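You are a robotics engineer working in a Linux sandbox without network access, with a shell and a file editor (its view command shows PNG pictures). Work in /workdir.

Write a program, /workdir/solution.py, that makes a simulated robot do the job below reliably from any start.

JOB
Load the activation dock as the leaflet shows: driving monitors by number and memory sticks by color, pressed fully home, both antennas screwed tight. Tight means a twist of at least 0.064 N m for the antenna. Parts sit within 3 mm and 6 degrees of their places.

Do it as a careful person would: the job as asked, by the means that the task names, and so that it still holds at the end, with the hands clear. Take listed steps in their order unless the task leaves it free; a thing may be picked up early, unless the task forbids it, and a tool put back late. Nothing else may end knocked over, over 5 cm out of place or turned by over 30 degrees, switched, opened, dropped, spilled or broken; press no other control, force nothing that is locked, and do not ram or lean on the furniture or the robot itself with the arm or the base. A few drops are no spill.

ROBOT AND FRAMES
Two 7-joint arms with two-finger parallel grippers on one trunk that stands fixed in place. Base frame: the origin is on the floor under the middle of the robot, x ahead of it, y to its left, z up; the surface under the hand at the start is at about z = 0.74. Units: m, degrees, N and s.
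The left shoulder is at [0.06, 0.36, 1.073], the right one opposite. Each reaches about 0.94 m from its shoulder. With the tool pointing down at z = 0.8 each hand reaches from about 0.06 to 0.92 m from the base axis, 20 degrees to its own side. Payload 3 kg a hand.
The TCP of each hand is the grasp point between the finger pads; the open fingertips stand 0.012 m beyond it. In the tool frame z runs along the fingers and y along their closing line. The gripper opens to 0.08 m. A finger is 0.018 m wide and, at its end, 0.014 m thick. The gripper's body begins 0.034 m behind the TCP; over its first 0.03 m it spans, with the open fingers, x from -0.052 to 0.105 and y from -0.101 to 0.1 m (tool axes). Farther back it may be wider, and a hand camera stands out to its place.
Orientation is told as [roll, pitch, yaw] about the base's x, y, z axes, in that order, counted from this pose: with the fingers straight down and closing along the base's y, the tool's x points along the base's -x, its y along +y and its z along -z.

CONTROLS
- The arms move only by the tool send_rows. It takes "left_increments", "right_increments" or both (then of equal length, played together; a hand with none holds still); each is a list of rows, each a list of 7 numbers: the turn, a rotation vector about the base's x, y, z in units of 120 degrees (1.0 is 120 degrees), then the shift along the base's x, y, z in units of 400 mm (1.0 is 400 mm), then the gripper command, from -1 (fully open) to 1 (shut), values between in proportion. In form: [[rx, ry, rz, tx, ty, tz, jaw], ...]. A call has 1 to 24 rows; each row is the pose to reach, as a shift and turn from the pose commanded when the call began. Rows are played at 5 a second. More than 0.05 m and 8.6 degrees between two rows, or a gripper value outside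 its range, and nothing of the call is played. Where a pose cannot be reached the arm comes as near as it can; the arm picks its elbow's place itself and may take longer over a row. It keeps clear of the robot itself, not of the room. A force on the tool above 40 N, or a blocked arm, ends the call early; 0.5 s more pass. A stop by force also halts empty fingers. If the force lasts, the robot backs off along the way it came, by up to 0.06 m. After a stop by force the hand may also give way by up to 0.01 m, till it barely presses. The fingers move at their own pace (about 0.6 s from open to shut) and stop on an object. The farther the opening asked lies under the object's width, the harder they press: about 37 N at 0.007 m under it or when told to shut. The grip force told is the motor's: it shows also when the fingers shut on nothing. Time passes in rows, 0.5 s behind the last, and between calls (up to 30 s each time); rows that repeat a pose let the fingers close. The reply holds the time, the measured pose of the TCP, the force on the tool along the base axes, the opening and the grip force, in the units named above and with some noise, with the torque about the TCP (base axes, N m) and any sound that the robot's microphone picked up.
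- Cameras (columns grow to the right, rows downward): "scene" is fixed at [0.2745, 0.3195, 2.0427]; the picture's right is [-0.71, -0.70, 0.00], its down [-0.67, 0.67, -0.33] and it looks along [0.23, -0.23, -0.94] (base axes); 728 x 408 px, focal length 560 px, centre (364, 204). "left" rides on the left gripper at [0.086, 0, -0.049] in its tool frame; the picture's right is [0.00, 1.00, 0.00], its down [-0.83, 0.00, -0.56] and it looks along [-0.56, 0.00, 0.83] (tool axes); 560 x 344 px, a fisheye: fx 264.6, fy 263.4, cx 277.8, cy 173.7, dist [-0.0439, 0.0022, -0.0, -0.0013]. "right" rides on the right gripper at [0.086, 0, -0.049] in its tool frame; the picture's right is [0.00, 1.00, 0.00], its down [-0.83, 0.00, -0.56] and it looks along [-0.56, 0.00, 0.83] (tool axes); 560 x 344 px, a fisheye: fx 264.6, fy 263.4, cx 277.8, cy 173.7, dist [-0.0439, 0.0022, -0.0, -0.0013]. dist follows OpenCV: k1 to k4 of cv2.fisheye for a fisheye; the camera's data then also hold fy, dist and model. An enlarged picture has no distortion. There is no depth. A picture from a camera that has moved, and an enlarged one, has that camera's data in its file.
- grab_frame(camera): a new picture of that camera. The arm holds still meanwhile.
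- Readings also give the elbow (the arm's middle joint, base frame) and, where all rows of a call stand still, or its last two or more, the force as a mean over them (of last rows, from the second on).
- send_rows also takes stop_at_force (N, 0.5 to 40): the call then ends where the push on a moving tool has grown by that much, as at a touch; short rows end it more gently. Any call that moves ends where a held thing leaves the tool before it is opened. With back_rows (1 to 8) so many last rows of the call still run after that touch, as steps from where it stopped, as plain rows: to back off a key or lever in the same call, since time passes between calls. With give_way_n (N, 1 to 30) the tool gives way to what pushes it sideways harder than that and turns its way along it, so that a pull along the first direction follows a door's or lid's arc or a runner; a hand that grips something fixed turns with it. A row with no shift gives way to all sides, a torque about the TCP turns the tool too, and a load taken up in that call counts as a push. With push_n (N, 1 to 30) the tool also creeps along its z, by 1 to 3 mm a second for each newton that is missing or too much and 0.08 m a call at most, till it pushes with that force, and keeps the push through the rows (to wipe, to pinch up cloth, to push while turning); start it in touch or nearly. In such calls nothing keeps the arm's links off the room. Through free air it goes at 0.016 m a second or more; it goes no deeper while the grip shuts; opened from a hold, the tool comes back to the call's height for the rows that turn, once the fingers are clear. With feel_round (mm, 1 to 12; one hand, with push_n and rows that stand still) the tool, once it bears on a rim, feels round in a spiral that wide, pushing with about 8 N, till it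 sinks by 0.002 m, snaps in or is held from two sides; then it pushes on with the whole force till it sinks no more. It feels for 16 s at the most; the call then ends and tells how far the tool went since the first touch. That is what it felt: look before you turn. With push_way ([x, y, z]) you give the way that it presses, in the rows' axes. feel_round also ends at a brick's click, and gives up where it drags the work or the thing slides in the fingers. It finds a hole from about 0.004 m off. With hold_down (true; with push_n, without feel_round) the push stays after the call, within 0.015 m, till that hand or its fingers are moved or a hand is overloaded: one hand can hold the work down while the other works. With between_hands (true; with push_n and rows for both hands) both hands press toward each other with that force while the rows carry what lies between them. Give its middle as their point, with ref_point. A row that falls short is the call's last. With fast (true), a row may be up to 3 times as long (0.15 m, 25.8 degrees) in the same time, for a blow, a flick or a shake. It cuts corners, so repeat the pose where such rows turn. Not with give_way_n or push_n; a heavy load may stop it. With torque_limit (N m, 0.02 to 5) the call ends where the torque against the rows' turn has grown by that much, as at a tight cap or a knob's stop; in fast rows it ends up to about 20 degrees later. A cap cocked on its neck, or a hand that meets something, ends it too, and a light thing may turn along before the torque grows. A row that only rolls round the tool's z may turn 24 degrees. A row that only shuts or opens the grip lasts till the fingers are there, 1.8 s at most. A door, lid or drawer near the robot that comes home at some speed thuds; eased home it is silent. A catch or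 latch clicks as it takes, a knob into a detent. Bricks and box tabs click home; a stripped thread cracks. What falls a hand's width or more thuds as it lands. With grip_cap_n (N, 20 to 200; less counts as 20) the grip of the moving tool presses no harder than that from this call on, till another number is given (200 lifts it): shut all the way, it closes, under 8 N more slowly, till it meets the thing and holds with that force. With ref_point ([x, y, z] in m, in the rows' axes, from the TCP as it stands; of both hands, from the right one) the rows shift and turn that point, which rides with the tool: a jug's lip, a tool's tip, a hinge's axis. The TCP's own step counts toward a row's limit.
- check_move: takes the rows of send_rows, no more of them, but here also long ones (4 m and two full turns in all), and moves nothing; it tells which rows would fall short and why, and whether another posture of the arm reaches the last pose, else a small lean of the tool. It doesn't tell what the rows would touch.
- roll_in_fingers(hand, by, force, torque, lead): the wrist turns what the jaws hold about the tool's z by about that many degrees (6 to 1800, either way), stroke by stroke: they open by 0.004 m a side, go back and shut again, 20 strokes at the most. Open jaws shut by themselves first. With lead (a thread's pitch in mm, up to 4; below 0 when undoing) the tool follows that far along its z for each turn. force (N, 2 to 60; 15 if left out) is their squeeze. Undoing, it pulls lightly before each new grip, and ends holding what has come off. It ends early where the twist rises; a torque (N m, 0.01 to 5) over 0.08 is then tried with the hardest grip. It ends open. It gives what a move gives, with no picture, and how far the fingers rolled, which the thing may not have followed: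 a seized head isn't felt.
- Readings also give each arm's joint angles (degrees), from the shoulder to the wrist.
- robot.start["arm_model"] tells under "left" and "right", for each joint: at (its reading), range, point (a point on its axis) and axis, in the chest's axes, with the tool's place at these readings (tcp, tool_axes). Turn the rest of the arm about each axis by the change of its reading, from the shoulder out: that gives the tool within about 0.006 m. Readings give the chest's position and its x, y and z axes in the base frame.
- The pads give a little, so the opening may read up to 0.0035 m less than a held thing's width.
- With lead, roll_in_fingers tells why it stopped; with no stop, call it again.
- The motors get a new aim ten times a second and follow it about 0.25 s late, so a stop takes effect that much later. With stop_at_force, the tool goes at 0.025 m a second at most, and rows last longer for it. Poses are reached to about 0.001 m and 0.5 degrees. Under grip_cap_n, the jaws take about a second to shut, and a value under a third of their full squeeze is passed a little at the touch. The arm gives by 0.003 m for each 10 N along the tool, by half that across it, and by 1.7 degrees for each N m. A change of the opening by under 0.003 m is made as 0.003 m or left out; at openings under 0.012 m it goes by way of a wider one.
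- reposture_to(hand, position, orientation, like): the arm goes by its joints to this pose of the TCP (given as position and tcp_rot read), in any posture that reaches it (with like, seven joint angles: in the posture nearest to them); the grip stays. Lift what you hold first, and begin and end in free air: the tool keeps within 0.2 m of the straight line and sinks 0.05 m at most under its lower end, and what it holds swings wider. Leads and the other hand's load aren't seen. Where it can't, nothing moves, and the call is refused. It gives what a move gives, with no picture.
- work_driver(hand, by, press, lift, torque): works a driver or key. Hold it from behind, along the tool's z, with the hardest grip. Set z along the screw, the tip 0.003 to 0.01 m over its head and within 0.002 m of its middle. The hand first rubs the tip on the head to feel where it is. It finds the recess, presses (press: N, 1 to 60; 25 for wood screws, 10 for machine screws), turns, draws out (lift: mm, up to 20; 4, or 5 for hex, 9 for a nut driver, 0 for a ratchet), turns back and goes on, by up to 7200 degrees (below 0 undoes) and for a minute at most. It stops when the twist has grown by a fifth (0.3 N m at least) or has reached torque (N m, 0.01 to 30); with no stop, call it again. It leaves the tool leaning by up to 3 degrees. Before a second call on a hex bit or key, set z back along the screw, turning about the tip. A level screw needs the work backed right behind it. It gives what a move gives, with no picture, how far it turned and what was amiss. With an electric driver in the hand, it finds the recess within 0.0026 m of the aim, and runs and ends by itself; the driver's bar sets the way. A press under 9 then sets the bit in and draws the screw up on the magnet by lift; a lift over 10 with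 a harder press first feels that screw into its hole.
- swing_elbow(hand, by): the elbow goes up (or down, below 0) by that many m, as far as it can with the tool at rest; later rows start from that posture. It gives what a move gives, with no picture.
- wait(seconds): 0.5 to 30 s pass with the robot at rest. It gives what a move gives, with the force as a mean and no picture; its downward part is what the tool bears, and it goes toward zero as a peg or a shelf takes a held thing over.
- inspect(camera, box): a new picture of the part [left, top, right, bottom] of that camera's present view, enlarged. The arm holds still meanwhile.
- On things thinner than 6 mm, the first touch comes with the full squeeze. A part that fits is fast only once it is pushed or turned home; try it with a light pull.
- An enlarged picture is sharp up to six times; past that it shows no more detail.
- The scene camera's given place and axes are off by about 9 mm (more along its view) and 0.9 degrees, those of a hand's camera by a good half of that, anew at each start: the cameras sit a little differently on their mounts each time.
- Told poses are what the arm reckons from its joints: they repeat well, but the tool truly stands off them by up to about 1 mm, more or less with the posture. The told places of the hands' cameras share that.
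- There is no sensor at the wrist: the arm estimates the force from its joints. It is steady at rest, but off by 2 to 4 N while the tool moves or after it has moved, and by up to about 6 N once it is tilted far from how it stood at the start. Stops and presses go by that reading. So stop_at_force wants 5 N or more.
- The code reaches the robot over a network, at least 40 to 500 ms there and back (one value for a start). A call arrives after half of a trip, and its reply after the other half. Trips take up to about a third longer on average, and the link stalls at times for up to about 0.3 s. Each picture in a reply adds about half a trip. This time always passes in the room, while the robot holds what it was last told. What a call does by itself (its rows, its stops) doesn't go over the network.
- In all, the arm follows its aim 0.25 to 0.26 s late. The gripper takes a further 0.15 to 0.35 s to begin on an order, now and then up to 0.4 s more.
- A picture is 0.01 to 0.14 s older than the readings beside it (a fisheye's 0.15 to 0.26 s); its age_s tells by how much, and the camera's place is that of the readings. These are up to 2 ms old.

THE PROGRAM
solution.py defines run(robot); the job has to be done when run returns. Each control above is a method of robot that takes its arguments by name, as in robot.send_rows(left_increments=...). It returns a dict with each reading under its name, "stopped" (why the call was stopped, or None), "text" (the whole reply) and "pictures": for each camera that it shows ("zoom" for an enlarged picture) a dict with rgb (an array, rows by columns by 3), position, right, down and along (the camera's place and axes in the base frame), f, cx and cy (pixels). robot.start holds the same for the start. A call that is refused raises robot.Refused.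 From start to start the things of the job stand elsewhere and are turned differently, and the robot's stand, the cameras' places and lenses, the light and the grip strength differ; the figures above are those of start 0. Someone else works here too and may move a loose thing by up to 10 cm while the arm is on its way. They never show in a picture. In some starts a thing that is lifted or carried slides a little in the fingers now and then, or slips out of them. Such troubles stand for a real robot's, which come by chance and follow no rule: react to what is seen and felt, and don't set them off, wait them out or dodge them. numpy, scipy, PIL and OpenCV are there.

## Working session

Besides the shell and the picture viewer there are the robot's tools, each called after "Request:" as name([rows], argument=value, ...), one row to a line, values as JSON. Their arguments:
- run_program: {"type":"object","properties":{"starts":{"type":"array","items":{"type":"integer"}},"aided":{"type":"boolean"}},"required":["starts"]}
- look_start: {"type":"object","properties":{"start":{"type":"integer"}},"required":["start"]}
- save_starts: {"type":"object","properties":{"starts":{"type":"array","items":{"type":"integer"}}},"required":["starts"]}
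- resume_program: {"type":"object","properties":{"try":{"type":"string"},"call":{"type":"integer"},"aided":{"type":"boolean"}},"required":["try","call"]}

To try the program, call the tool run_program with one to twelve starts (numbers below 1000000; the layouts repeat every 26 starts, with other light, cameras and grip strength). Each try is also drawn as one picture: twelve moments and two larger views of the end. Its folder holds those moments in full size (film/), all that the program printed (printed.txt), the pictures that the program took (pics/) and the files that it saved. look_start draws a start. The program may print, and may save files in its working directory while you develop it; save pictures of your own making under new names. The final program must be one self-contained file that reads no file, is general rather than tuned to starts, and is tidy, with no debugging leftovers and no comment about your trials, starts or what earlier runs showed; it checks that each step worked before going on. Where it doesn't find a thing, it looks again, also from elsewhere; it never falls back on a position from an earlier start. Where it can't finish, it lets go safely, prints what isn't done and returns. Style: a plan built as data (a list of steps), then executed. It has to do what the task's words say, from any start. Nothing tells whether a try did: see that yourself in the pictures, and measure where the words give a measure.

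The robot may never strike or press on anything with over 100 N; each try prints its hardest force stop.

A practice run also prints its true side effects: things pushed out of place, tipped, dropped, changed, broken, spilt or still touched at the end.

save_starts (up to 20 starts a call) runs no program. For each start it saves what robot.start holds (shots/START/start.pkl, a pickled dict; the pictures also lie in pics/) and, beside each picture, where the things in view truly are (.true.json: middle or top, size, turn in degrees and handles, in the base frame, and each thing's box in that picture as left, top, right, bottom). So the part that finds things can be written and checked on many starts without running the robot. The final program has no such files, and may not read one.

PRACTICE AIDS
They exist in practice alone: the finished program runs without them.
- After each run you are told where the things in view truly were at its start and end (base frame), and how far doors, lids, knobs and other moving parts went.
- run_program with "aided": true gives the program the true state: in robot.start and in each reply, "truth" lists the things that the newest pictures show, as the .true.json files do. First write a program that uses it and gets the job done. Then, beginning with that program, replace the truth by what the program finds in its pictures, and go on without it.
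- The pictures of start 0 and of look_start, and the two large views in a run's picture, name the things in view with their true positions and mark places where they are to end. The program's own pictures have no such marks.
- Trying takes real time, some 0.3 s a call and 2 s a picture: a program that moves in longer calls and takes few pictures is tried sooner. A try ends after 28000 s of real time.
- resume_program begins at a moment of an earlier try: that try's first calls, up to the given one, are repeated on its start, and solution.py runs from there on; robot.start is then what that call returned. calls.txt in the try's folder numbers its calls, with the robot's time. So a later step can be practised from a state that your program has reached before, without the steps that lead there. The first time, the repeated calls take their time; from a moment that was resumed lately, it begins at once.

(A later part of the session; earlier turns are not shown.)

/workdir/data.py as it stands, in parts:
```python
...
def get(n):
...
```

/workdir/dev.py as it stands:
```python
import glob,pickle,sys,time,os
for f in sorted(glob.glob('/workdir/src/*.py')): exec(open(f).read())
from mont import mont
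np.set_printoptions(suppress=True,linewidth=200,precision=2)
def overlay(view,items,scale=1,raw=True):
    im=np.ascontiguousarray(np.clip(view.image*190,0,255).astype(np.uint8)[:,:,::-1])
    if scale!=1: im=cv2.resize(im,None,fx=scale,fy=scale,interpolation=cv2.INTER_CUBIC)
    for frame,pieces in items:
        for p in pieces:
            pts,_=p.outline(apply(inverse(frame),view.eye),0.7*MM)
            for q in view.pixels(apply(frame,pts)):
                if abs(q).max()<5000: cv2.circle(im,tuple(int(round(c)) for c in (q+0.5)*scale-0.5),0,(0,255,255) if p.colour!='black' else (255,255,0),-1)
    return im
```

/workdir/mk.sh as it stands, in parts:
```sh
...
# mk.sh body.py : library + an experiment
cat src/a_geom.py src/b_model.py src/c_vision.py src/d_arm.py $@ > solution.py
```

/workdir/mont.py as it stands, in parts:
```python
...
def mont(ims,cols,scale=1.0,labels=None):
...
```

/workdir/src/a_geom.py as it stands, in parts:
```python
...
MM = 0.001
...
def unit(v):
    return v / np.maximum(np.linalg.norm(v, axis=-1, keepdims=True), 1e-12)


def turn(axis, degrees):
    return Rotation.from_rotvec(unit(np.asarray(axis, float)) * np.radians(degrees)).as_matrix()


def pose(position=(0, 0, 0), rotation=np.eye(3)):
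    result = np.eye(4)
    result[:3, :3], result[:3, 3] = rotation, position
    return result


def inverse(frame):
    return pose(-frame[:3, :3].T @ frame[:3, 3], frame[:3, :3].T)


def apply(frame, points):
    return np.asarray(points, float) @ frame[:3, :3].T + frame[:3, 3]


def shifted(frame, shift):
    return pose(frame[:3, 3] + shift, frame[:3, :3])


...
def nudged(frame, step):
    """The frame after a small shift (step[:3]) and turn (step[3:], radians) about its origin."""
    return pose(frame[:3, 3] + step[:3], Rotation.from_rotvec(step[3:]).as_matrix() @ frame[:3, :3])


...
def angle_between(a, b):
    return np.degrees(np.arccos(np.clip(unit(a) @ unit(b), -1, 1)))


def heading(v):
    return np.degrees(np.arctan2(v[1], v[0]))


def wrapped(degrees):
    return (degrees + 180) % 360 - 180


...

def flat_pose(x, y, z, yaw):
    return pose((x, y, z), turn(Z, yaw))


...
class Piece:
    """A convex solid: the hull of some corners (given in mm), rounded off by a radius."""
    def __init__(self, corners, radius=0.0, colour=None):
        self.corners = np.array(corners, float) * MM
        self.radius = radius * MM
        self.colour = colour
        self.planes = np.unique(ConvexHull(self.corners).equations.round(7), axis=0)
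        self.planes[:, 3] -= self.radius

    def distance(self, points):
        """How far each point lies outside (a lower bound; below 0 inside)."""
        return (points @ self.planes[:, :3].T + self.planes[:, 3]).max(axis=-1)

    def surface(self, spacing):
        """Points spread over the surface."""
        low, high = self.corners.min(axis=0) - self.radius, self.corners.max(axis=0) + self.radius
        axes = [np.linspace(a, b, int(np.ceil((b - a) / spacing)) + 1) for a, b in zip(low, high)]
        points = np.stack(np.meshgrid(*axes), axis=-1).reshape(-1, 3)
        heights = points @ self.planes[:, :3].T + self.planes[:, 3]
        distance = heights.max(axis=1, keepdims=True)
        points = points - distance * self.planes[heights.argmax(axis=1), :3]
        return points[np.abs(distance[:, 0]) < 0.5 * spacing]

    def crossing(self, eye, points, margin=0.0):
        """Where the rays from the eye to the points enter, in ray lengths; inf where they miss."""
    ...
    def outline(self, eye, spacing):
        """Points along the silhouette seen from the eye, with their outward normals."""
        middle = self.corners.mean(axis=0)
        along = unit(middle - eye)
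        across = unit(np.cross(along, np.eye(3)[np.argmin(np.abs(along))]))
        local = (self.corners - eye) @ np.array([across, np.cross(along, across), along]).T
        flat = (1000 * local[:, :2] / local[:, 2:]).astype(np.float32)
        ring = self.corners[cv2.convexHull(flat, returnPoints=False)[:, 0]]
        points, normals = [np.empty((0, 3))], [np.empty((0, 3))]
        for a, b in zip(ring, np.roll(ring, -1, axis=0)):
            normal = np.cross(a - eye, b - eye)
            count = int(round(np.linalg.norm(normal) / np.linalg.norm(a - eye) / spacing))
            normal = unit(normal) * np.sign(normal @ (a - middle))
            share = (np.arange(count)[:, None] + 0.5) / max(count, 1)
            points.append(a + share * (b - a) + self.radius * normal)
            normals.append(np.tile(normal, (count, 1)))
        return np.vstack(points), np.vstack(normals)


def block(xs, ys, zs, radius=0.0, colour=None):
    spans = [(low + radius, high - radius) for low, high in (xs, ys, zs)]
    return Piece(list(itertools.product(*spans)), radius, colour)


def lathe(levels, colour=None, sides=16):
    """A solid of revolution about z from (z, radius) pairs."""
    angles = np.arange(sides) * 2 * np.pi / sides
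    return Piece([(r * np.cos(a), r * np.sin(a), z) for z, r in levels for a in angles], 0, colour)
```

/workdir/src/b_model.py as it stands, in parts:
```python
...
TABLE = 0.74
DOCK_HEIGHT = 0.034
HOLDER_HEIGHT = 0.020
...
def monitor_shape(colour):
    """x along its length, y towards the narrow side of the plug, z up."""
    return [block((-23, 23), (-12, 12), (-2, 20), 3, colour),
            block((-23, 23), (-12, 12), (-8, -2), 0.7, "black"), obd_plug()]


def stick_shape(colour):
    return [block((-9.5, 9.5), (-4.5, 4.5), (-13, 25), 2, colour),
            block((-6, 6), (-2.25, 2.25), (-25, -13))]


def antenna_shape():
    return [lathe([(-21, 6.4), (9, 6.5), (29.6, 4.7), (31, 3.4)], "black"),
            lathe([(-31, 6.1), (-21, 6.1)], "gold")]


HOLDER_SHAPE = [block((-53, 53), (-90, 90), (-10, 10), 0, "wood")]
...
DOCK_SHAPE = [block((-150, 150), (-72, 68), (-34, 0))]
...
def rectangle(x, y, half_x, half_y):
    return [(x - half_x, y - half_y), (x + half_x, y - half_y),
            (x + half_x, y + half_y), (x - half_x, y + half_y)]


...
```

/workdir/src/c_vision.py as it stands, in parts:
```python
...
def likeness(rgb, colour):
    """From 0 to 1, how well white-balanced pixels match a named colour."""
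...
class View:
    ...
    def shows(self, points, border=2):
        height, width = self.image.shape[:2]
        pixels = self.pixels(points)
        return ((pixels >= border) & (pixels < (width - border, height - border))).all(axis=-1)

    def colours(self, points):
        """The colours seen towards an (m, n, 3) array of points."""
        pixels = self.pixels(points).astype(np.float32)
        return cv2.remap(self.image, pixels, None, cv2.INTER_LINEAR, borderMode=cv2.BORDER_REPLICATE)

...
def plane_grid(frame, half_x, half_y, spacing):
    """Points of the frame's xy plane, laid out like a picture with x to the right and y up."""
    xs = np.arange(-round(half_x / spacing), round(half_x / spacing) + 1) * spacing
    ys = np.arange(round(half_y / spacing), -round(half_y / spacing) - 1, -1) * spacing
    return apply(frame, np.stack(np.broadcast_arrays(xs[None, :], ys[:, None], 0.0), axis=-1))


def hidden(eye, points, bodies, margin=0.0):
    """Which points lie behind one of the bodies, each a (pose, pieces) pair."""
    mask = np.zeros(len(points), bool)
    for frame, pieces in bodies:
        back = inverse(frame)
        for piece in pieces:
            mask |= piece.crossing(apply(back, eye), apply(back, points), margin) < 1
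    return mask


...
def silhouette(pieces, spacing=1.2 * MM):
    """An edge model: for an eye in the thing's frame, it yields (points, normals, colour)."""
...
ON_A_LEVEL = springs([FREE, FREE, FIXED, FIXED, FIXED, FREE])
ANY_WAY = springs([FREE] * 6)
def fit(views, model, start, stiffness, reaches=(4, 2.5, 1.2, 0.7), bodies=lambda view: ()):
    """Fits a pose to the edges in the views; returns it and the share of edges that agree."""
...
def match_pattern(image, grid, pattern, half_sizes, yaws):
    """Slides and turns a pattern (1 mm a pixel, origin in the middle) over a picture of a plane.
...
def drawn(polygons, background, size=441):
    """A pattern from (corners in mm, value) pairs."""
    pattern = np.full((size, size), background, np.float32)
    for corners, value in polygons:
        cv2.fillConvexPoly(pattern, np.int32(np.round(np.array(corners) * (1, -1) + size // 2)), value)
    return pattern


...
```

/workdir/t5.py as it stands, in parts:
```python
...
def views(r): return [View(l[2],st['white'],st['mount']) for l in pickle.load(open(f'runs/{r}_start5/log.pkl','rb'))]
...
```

View /workdir/v/m.png

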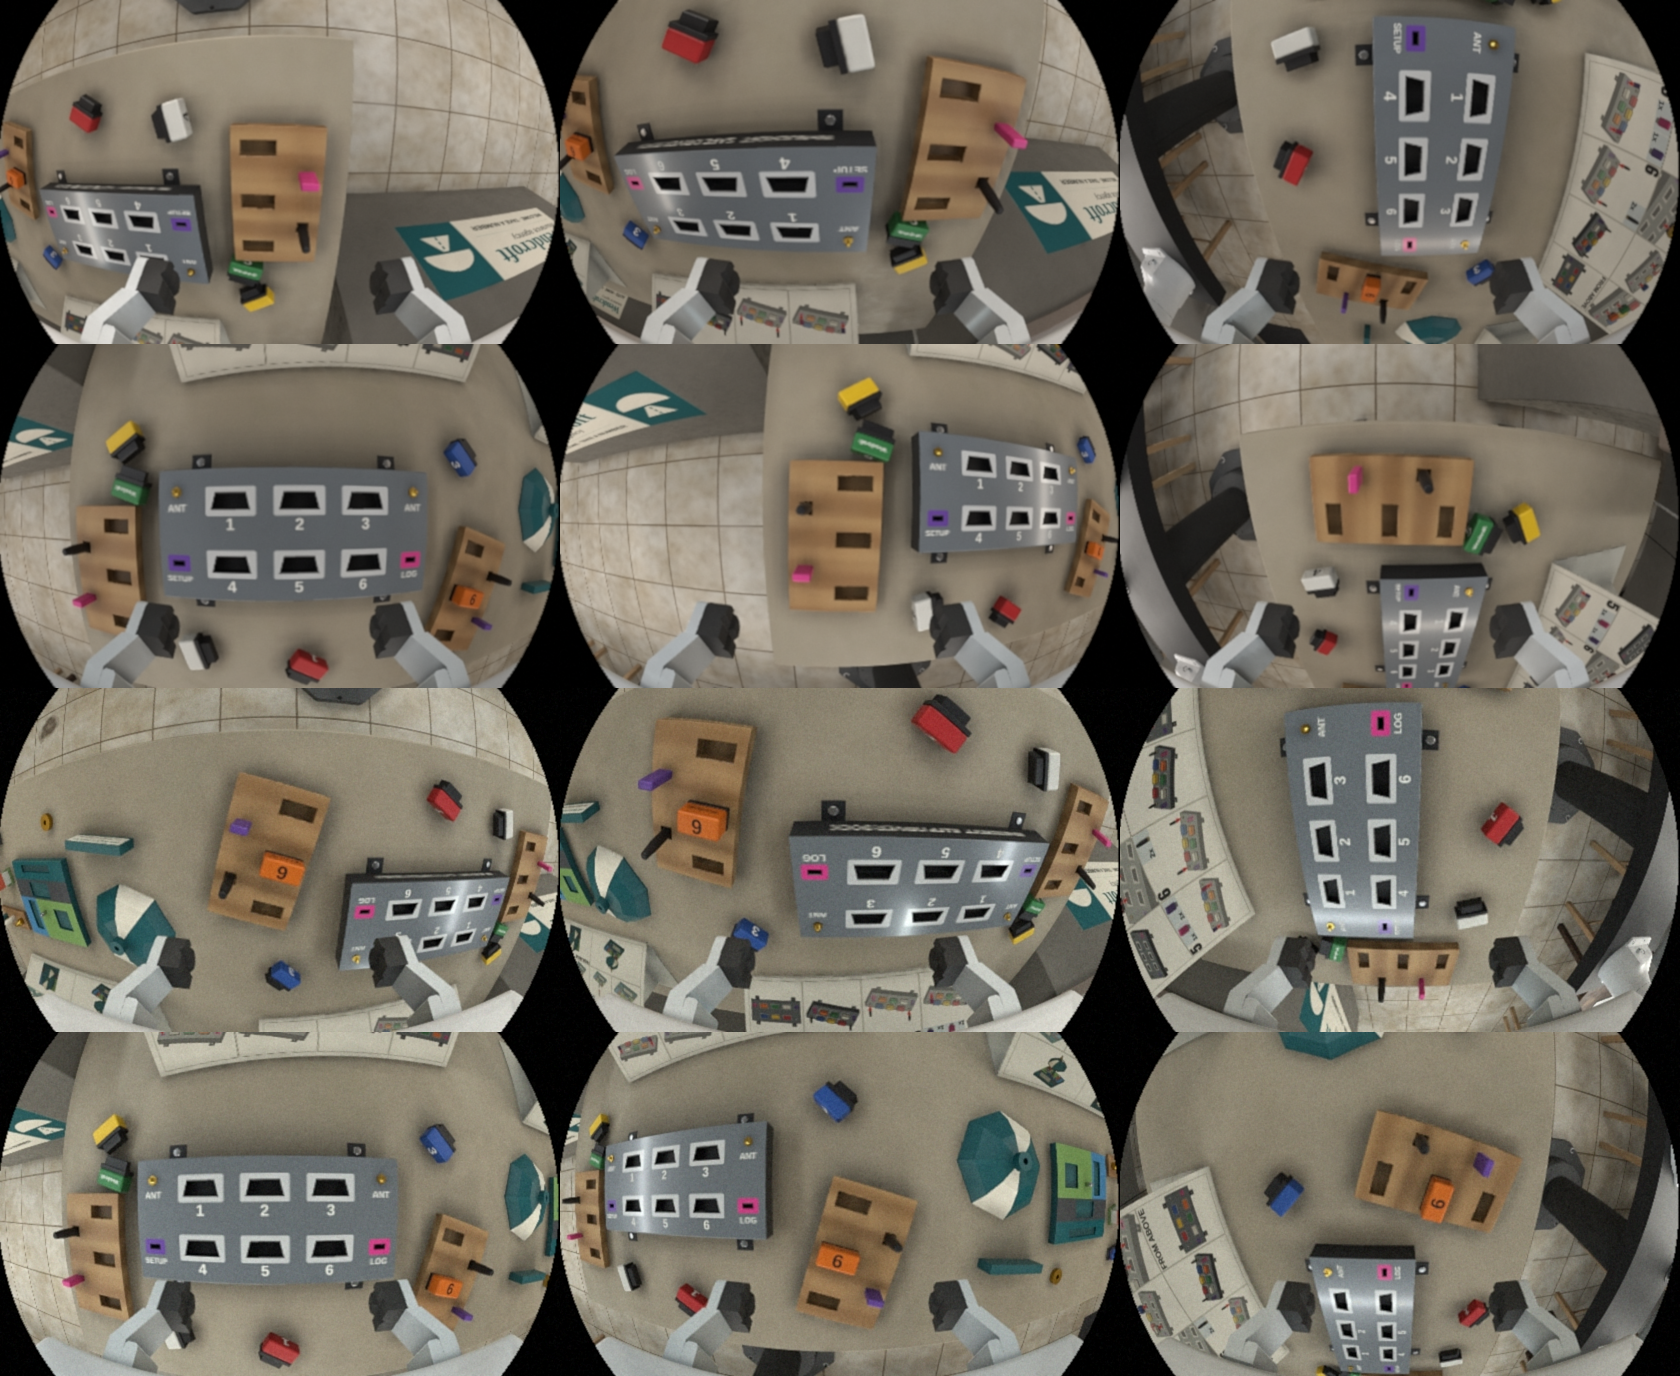

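```bash
cd /workdir; cat >> src/b_model.py <<'EOF'

# The leaflet's origin is the middle of its foot; it leans back along y.
LEAFLET_SHAPE = [Piece([(x, y, z) for x in (-210, 210) for y, z in ((0, 0), (193, 265), (193, 0))])]

# The gripper in the tool frame. A finger's y counts outwards from its pad.
FINGER = [block((-10.3, 10.3), (0, 14.5), (-3, 12.4)),
          Piece([(x, y, z) for x in (-11, 11)
                 for y, z in ((0, -3), (14.5, -3), (26.5, -25), (26.5, -34), (0, -34))])]
PALM = [Piece([(x, y, z) for y in (-101, 101) for half, z in ((21, -34), (31, -60), (31, -100))
               for x in (-half, half)]),
        block((-53, -20), (-20, 20), (-84, -44))]
HAND = PALM + [Piece([(x, y, z) for y in (-28, 28)
                      for x, z in ((20, -60), (78, -43), (99, -49), (112, -69), (100, -105), (20, -105))]),
               lathe([(-270, 62), (-130, 58), (-100, 46)], sides=8)]
EOF
cat > src/c_vision2.py <<'EOF'


# ---------------------------------------------------------------- finding things

def own_hand(view):
    """The parts of the gripper that stand in a hand camera's view."""
    fingers = [view.tool @ pose(rotation=turn(Z, yaw)) @ pose(view.opening / 2 * Y) for yaw in (0, 180)]
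    return [(view.tool, PALM)] + [(frame, FINGER) for frame in fingers]


def blend(views, points, colours, bodies=()):
    """For each colour, how well the (m, n, 3) points match it, averaged over the views."""
    total, count = dict.fromkeys(colours, 0.0), 0.5
    for view in views:
        seen = view.shows(points)
        seen[seen] = ~hidden(view.eye, points[seen], [*own_hand(view), *bodies], 1 * MM)
        rgb = view.colours(points)
        count = count + seen
        for colour in colours:
            total[colour] = total[colour] + seen * likeness(rgb, colour)
    return {colour: np.float32(total[colour] / count) for colour in colours}
EOF
cat > t7.py <<'EOF'
from data import *
ims=[]
for n in (46,27,43,33):
    L,C,tr=get(n); V=[l['view'] for l in L if l['tag']=='wide']; D=C['left']['dock']
    g=plane_grid(shifted(D,-0.034*Z),0.5,0.3,0.002)
    tot=0;cnt=1e-3
    for v in V:
        seen=v.shows(g); seen[seen]=~hidden(v.eye,g[seen],own_hand(v)+[(D,DOCK_SHAPE[:1])],1*MM); tot=tot+v.colours(g)*seen[...,None]; cnt=cnt+seen
    im=tot/cnt[...,None]; ims.append(np.clip(im*220,0,255).astype(np.uint8)[:,:,::-1])
    print(im[250,250],im[52,250],im[70,250])
cv2.imwrite('v/m.png',mont(ims,2,1.4))
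EOF
python t7.py
```

```text
[0.43 0.38 0.36] [0.66 0.61 0.53] [0.77 0.71 0.62]
[0.76 0.72 0.64] [0.71 0.65 0.62] [0.87 0.83 0.77]
[0.82 0.77 0.69] [0.57 0.53 0.46] [0.67 0.63 0.55]
[0.83 0.77 0.68] [0.59 0.55 0.48] [0.69 0.64 0.56]
```

View /workdir/v/m.png

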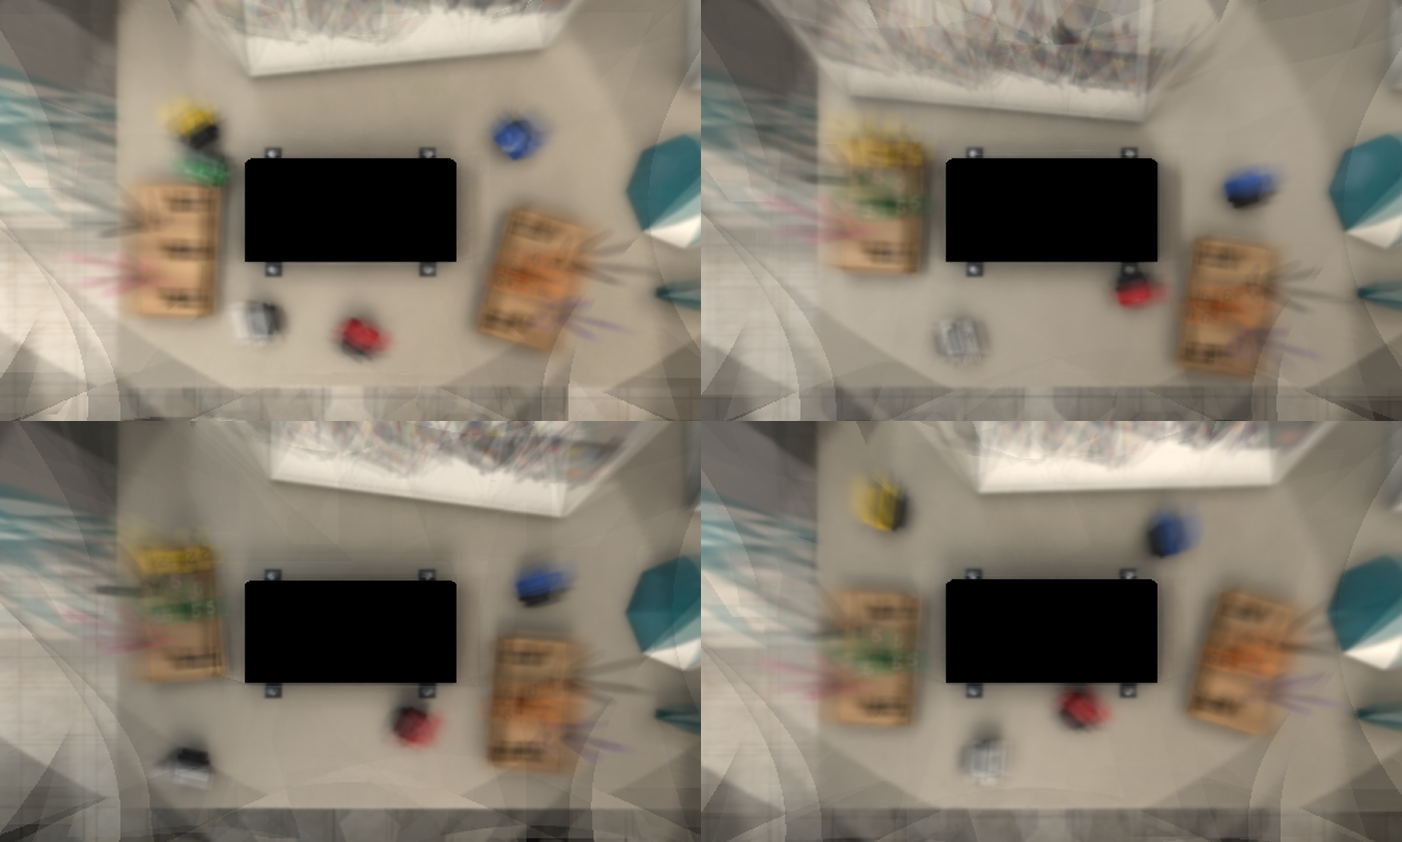

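```bash
cd /workdir; python - <<'EOF'
s=open('src/c_vision.py').read()
s=s.replace('''        return ((pixels >= border) & (pixels < (width - border, height - border))).all(axis=-1)''','''        inside = ((pixels >= border) & (pixels < (width - border, height - border))).all(axis=-1)
        if self.lens.get("model") == "fisheye":
            inside &= np.linalg.norm(pixels - (width / 2, height / 2), axis=-1) < 0.48 * width
        return inside''')
s=s.replace('''    for frame, pieces in bodies:
        back = inverse(frame)
        for piece in pieces:
            mask |= piece.crossing(apply(back, eye), apply(back, points), margin) < 1
    return mask''','''    rays = unit(points - eye)
    for frame, pieces in bodies:
        back = inverse(frame)
        for piece in pieces:
            towards = apply(frame, piece.middle) - eye
            near = rays @ towards > np.sqrt(max(0, towards @ towards - (piece.size + 2 * margin) ** 2))
            if near.any():
                mask[near] |= piece.crossing(apply(back, eye), apply(back, points[near]), margin) < 1
    return mask''')
open('src/c_vision.py','w').write(s)
s=open('src/a_geom.py').read()
s=s.replace('''        self.planes[:, 3] -= self.radius
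''','''        self.planes[:, 3] -= self.radius
        self.middle = self.corners.mean(axis=0)
        self.extremes = self.corners + self.radius * np.sign(self.corners - self.middle)
        self.size = np.linalg.norm(self.extremes - self.middle, axis=1).max()
''')
s=s.replace('''        low, high = self.corners.min(axis=0) - self.radius, self.corners.max(axis=0) + self.radius
''','''        low, high = self.extremes.min(axis=0), self.extremes.max(axis=0)
''')
s=s.replace('''        middle = self.corners.mean(axis=0)
        along = unit(middle - eye)
        across = unit(np.cross(along, np.eye(3)[np.argmin(np.abs(along))]))
        local = (self.corners - eye) @ np.array([across, np.cross(along, across), along]).T
''','''        local = (self.corners - eye) @ facing(self.middle - eye)
''').replace("(a - middle))","(a - self.middle))")
s=s.replace('''def flat_pose(''','''def facing(direction):
    """A rotation whose z lies along the direction."""
    along = unit(direction)
    across = unit(np.cross(along, np.eye(3)[np.argmin(np.abs(along))]))
    return np.array([across, np.cross(along, across), along]).T


def cube(centre, half):
    return centre + half * np.array(list(itertools.product((-1, 1), repeat=3)))


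def flat_pose(''')
open('src/a_geom.py','w').write(s)
EOF
cat >> src/c_vision2.py <<'EOF'


def spot_leaflet(views, dock):
    """The leaflet's pose, by the bright band along its foot."""
    grid = plane_grid(dock @ pose((0, 0.21, -DOCK_HEIGHT)), 0.45, 0.13, 3 * MM)
    image = blend(views, grid, ["white"], [(dock, DOCK_SHAPE[:1])])["white"]
    score, leaflet = match_pattern(image, grid, drawn([(rectangle(0, 50, 210, 50), 1.0)], 0, 521),
                                   (0.235, 0.018), range(-24, 25))
    return leaflet if score > 0.5 else None


def spot_holder(views, dock, sign):
    """The pose of the wooden holder to the left (sign 1) or right of the dock."""
    grid = plane_grid(dock @ pose((-0.24 * sign, 0, HOLDER_HEIGHT - DOCK_HEIGHT)), 0.27, 0.33, 4 * MM)
    solid = [(dock, DOCK_SHAPE[:1])]
    image = blend(views, grid, ["wood"], solid)["wood"]
    score, holder = match_pattern(image, grid, drawn([(rectangle(0, 0, 53, 90), 1.0)], 0),
                                  (0.07, 0.107), range(-90, 90, 3))
    if score < 0.5:
        return None
    return fit(views, silhouette(HOLDER_SHAPE, 4 * MM), shifted(holder, -HOLDER_HEIGHT / 2 * Z),
               ON_A_LEVEL, (8, 5, 3), lambda view: own_hand(view) + solid)[0]


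def inside(points, bodies, margin=0.0):
    """Which points lie in one of the bodies, or within the margin of it."""
    mask = np.zeros(points.shape[:-1], bool)
    for frame, pieces in bodies:
        local = apply(inverse(frame), points)
        for piece in pieces:
            mask |= piece.distance(local) < margin
    return mask


def colour_map(views, dock, colours, bodies):
    """Points on several levels over the table, and how much of each colour is seen there."""
    grid = np.array([plane_grid(dock @ pose((0, 0, level * MM - DOCK_HEIGHT)), 0.45, 0.27, 5 * MM)
                     for level in (6, 16, 28, 40, 52)])
    shares = blend(views, grid.reshape(-1, *grid.shape[2:]), colours, bodies)
    return grid, {colour: share.reshape(grid.shape[:3]) for colour, share in shares.items()}


def peaks(grid, share, count):
    """The likeliest places for a part, best first."""
    share = np.array([cv2.GaussianBlur(level, (0, 0), 0.7) for level in share])
    for _ in range(count):
        best = np.unravel_index(share.argmax(), share.shape)
        if share[best] < 0.2:
            return
        yield grid[best]
        share[np.linalg.norm((grid - grid[best])[..., :2], axis=-1) < 0.033] = 0


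def centre_of(views, rough, colour, bodies):
    """The middle of the coloured lump next to a rough place."""
    steps = np.arange(-10, 11) * 3 * MM
    points = rough + np.stack(np.meshgrid(steps, steps, steps), axis=-1).reshape(21, -1, 3)
    share = blend(views, points, [colour], bodies)[colour]
    share *= (points[..., 2] > TABLE) & ~inside(points, bodies)
    weights = np.maximum(share - 0.7 * share.max(), 0) + 1e-9
    return np.average(points.reshape(-1, 3), axis=0, weights=weights.ravel())


class Patch:
    """The piece of a view round a point, for scoring filled silhouettes."""

    HALF, SPACING = 30, 1.6 * MM

    def __init__(self, view, centre, colours, bodies):
        self.camera = pose(view.eye, facing(centre - view.eye))
        self.focal = np.linalg.norm(centre - view.eye) / self.SPACING
        half = self.HALF * self.SPACING
        grid = plane_grid(pose(centre, self.camera[:3, :3]), half, half, self.SPACING)[::-1]
        nearer = (grid + 0.012 * unit(view.eye - grid)).reshape(-1, 3)
        blocked = hidden(view.eye, nearer, own_hand(view) + bodies).reshape(grid.shape[:2])
        self.seen = view.shows(grid) & ~blocked
        rgb = view.colours(grid)
        self.gains = {colour: self.seen * (likeness(rgb, colour) - 0.4) for colour in colours}

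    def scores(self, frames, pieces):
        """For each pose, how far the silhouette's pixels bear it out."""
        local = inverse(self.camera) @ frames
        corners = [np.einsum("nij,kj->nki", local[:, :3, :3], piece.extremes) + local[:, None, :3, 3]
                   for piece in pieces]
        pixels = [np.int32(16 * (c[..., :2] / c[..., 2:] * self.focal + self.HALF)) for c in corners]
        eye_heights = -(local[:, :3, 2] * local[:, :3, 3]).sum(axis=1)
        gains = np.array([0 * self.seen] + [self.gains.get(p.colour, 0 * self.seen) for p in pieces])
        spans = np.array([(p.extremes[:, 2].min(), p.extremes[:, 2].max()) for p in pieces])
        result = np.zeros(len(frames))
        for number, height in enumerate(eye_heights):
            labels = np.zeros(self.seen.shape, np.uint8)
            for index in np.argsort(-np.abs(spans - height).sum(axis=1)):
                cv2.fillConvexPoly(labels, cv2.convexHull(pixels[index][number]), int(index) + 1, shift=4)
            result[number] = np.take_along_axis(gains, labels[None], 0).sum()
        return result


def attitudes(round_part):
    """Rotations that cover every way a part may lie; its half turn is left open."""
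    for lean in (0, 30, 60, 90, 120, 150, 180):
        for azimuth in range(0, 360 if 0 < lean < 180 else 180, 20):
            for spin in range(0, 180 if 0 < lean < 180 and not round_part else 1, 30):
                yield turn(Z, azimuth) @ turn(X, lean) @ turn(Z, spin)


def search(views, rough, shape, round_part, bodies):
    """The pose of a part near a rough place, with the share of its edges that agree."""
    centre = centre_of(views, rough, shape[0].colour, bodies)
    colours = {piece.colour for piece in shape} - {None}
    patches = [Patch(view, centre, colours, bodies) for view in views]
    patches = sorted(patches, key=lambda patch: patch.focal / (0.01 + patch.seen[15:-15, 15:-15].mean()) ** 3)[:5]

    def scores(frames):
        return sum(patch.scores(np.array(frames), shape) for patch in patches)

    frames = [pose(centre - rotation @ shape[0].middle, rotation) for rotation in attitudes(round_part)]
    seeds = []
    for index in np.argsort(-scores(frames)):
        if len(seeds) < 5 and all(angle_between(frames[index][:3, 2], s[:3, 2]) > 45 for s in seeds):
            seeds.append(frames[index])
    found = []
    for frame in seeds:
        for size in (4, 4, 2):
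            steps = np.vstack([np.zeros(6), *(s * np.diag([MM] * 3 + [0.05] * 3) for s in (size, -size))])
            for _ in range(2):
                tries = [nudged(frame, step) for step in steps]
                frame = tries[scores(tries).argmax()]
        frame, agreement = fit(views, silhouette(shape), frame, ANY_WAY, (4, 3, 2, 1.5),
                               lambda view: own_hand(view) + bodies)
        found.append((scores([frame])[0], agreement, frame))
    return found
EOF
cat > t8.py <<'EOF'
from data import *
COL=['red','yellow','blue','white','green','orange']
def err(f,tr,name):
    t=min((t for t in tr if t['name']==name),key=lambda t:np.linalg.norm(f[:3,3]-t['centre']))
    return (f[:3,3]-t['centre'])/MM,t
for n in map(int,sys.argv[1:]):
    L,C,tr=get(n); V=[l['view'] for l in L if l['tag']=='wide']; D=C['left']['dock']; t0=time.time()
    lf=spot_leaflet(V,D); e,t=err(lf@pose((0,0.0965,0.133)),tr,'leaflet'); print(n,'leaflet',e,heading(lf[:3,0])-t['yaw'],end=' ')
    B=[(D,DOCK_SHAPE),(lf,LEAFLET_SHAPE)]
    for g in(1,-1):
        h=spot_holder(V,D,g); e,t=err(h,tr,'plug-in holder'); print(e,round(heading(h[:3,0])-t['yaw'],1),end=' '); B.append((h,HOLDER_SHAPE))
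    grid,M=colour_map(V,D,COL+['pink','purple','black'],B); print('t',time.time()-t0)
    for c in COL+['pink','purple','black']:
        shape=monitor_shape(c) if c in COL else antenna_shape() if c=='black' else stick_shape(c)
        name='driving monitor' if c in COL else 'antenna' if c=='black' else 'memory stick'
        sh=M[c]*~inside(grid,B,4*MM)
        for p in peaks(grid,sh,4 if c=='black' else 2):
            t0=time.time(); v=sh[np.linalg.norm(grid-p,axis=-1)<1e-4][0]
            W=[w for w in V if w.shows(p)]
            F=search(W,p,shape,c=='black',B); F.sort(key=lambda f:-f[0]); s,ag,f=F[0]; e,t=err(f,tr,name)
            print(f"  {c} {v:.2f} err {e} lean {angle_between(f[:3,2],Z):.0f}/{t['tilt']} yaw {wrapped(2*(heading(f[:3,0])-t['yaw']))/2:.0f}",[(int(s),round(float(a),2)) for s,a,_ in F[:3]],'%.1fs'%(time.time()-t0))
            if ag>0.5 and c in COL: B=B+[(f,shape)]; break
EOF
python t8.py 46 47
```

```text
46 leaflet [ 4.42 13.16  0.05] 1.0425094776158517 [ 0.46  0.38 -0.  ] 0.5 [240.09 182.33   0.06] -69.3 t 1.5590193271636963
  red 0.96 err [-0.06  0.5  -0.87] lean 90/90 yaw 0 [(1589, 0.66), (1585, 0.67), (1173, 0.35)] 1.4s
  yellow 0.95 err [ 0.29  0.41 -1.06] lean 88/90 yaw 0 [(1815, 0.6), (1763, 0.32), (1476, 0.25)] 1.2s
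  blue 0.95 err [ 0.35 -0.47 -0.61] lean 90/90 yaw 0 [(1573, 0.62), (1544, 0.56), (1201, 0.32)] 1.3s
  white 0.96 err [-0.19  0.49 -1.09] lean 87/90 yaw -1 [(1498, 0.62), (1496, 0.62), (1406, 0.42)] 1.4s
  green 0.87 err [-0.06  0.61 -1.9 ] lean 91/90 yaw -1 [(1178, 0.45), (1170, 0.48), (986, 0.24)] 1.4s
  green 0.89 err [-0.08  0.68 -1.74] lean 91/90 yaw -1 [(1171, 0.44), (1169, 0.45), (676, 0.37)] 1.2s
  orange 0.95 err [ 0.57 -0.83 -0.69] lean 5/0 yaw -0 [(1513, 0.5), (1512, 0.49), (1511, 0.49)] 1.2s
  pink 0.92 err [103.02 152.69 -15.83] lean 34/0 yaw 1 [(255, 0.49), (245, 0.3), (233, 0.42)] 0.7s
  pink 0.95 err [ 0.3   1.95 -2.38] lean 0/0 yaw 1 [(304, 0.59), (304, 0.59), (194, 0.57)] 0.6s
  purple 0.86 err [  57.31 -143.22  -13.37] lean 34/0 yaw 25 [(256, 0.39), (221, 0.27), (197, 0.38)] 0.7s
  purple 0.90 err [-0.01 -0.69 -0.73] lean 1/0 yaw -3 [(83, 0.63), (80, 0.5), (56, 0.36)] 0.5s
  black 0.96 err [ -11.23 -265.29   -3.6 ] lean 82/0 yaw -89 [(170, 0.28), (168, 0.16), (119, 0.08)] 1.2s
  black 0.94 err [ 0.26 -0.58 -3.68] lean 1/0 yaw -49 [(274, 0.35), (273, 0.38), (270, 0.39)] 0.9s
  black 0.96 err [  55.06 -266.78  -13.3 ] lean 59/0 yaw -79 [(250, 0.0), (235, 0.13), (222, 0.0)] 1.0s
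  black 0.96 err [ 41.18 214.69  -3.73] lean 80/0 yaw -73 [(167, 0.43), (118, 0.27), (114, 0.26)] 1.2s
47 leaflet [ 3.82 -0.45 -0.09] 0.0008222783591662619 [-0.16 -0.06 -0.05] -0.5 [-182.92 -186.4    -0.14] 84.5 t 1.414527416229248
  red 0.95 err [-0.65 -0.11 -0.6 ] lean 89/90 yaw -0 [(1665, 0.76), (1662, 0.75), (1661, 0.75)] 1.4s
  yellow 0.96 err [-1.19 -0.09 -0.58] lean 89/90 yaw 1 [(1812, 0.62), (1811, 0.63), (1781, 0.53)] 1.4s
  blue 0.95 err [ 1.3   0.21 -0.32] lean 4/0 yaw 1 [(1068, 0.49), (1064, 0.5), (1062, 0.5)] 1.2s
  blue 0.93 err [ 1.27  0.26 -0.33] lean 4/0 yaw 1 [(1093, 0.49), (1092, 0.49), (1013, 0.28)] 1.2s
  white 0.93 err [-0.97 -0.35 -0.07] lean 90/90 yaw -1 [(1059, 0.55), (1033, 0.46), (724, 0.19)] 1.4s
  green 0.95 err [0.82 1.45 0.75] lean 22/0 yaw 2 [(548, 0.3), (545, 0.46), (545, 0.43)] 1.2s
  green 0.65 err [-0.4  -0.22  0.55] lean 0/0 yaw 0 [(568, 0.44), (568, 0.45), (566, 0.46)] 1.2s
  orange 0.95 err [-0.12  0.02 -0.03] lean 3/0 yaw -0 [(1525, 0.5), (1523, 0.5), (1518, 0.5)] 1.2s
  pink 0.92 err [  0.96 154.08 -15.8 ] lean 38/0 yaw 8 [(232, 0.43), (221, 0.3), (220, 0.42)] 0.7s
  pink 0.95 err [ 0.09  0.86 -0.76] lean 3/0 yaw 2 [(325, 0.63), (322, 0.64), (223, 0.63)] 0.6s
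  purple 0.82 err [  15.09 -132.96  -10.75] lean 38/0 yaw 18 [(218, 0.42), (208, 0.39), (188, 0.4)] 0.7s
  purple 0.94 err [ 0.02 -0.4  -0.75] lean 2/0 yaw -3 [(142, 0.62), (138, 0.59), (76, 0.62)] 0.6s
  black 0.96 err [  11.8  -264.64   -2.92] lean 26/0 yaw -80 [(277, 0.11), (257, 0.15), (210, 0.0)] 1.3s
  black 0.96 err [-64.21 226.6  -25.57] lean 41/0 yaw -87 [(215, 0.57), (214, 0.22), (162, 0.26)] 1.3s
  black 0.96 err [  2.67 222.85  -5.32] lean 14/0 yaw -88 [(277, 0.12), (248, 0.36), (233, 0.38)] 1.1s
  black 0.96 err [ -55.64 -257.52   -6.66] lean 53/0 yaw -73 [(216, 0.13), (179, 0.29), (170, 0.21)] 1.3s
```

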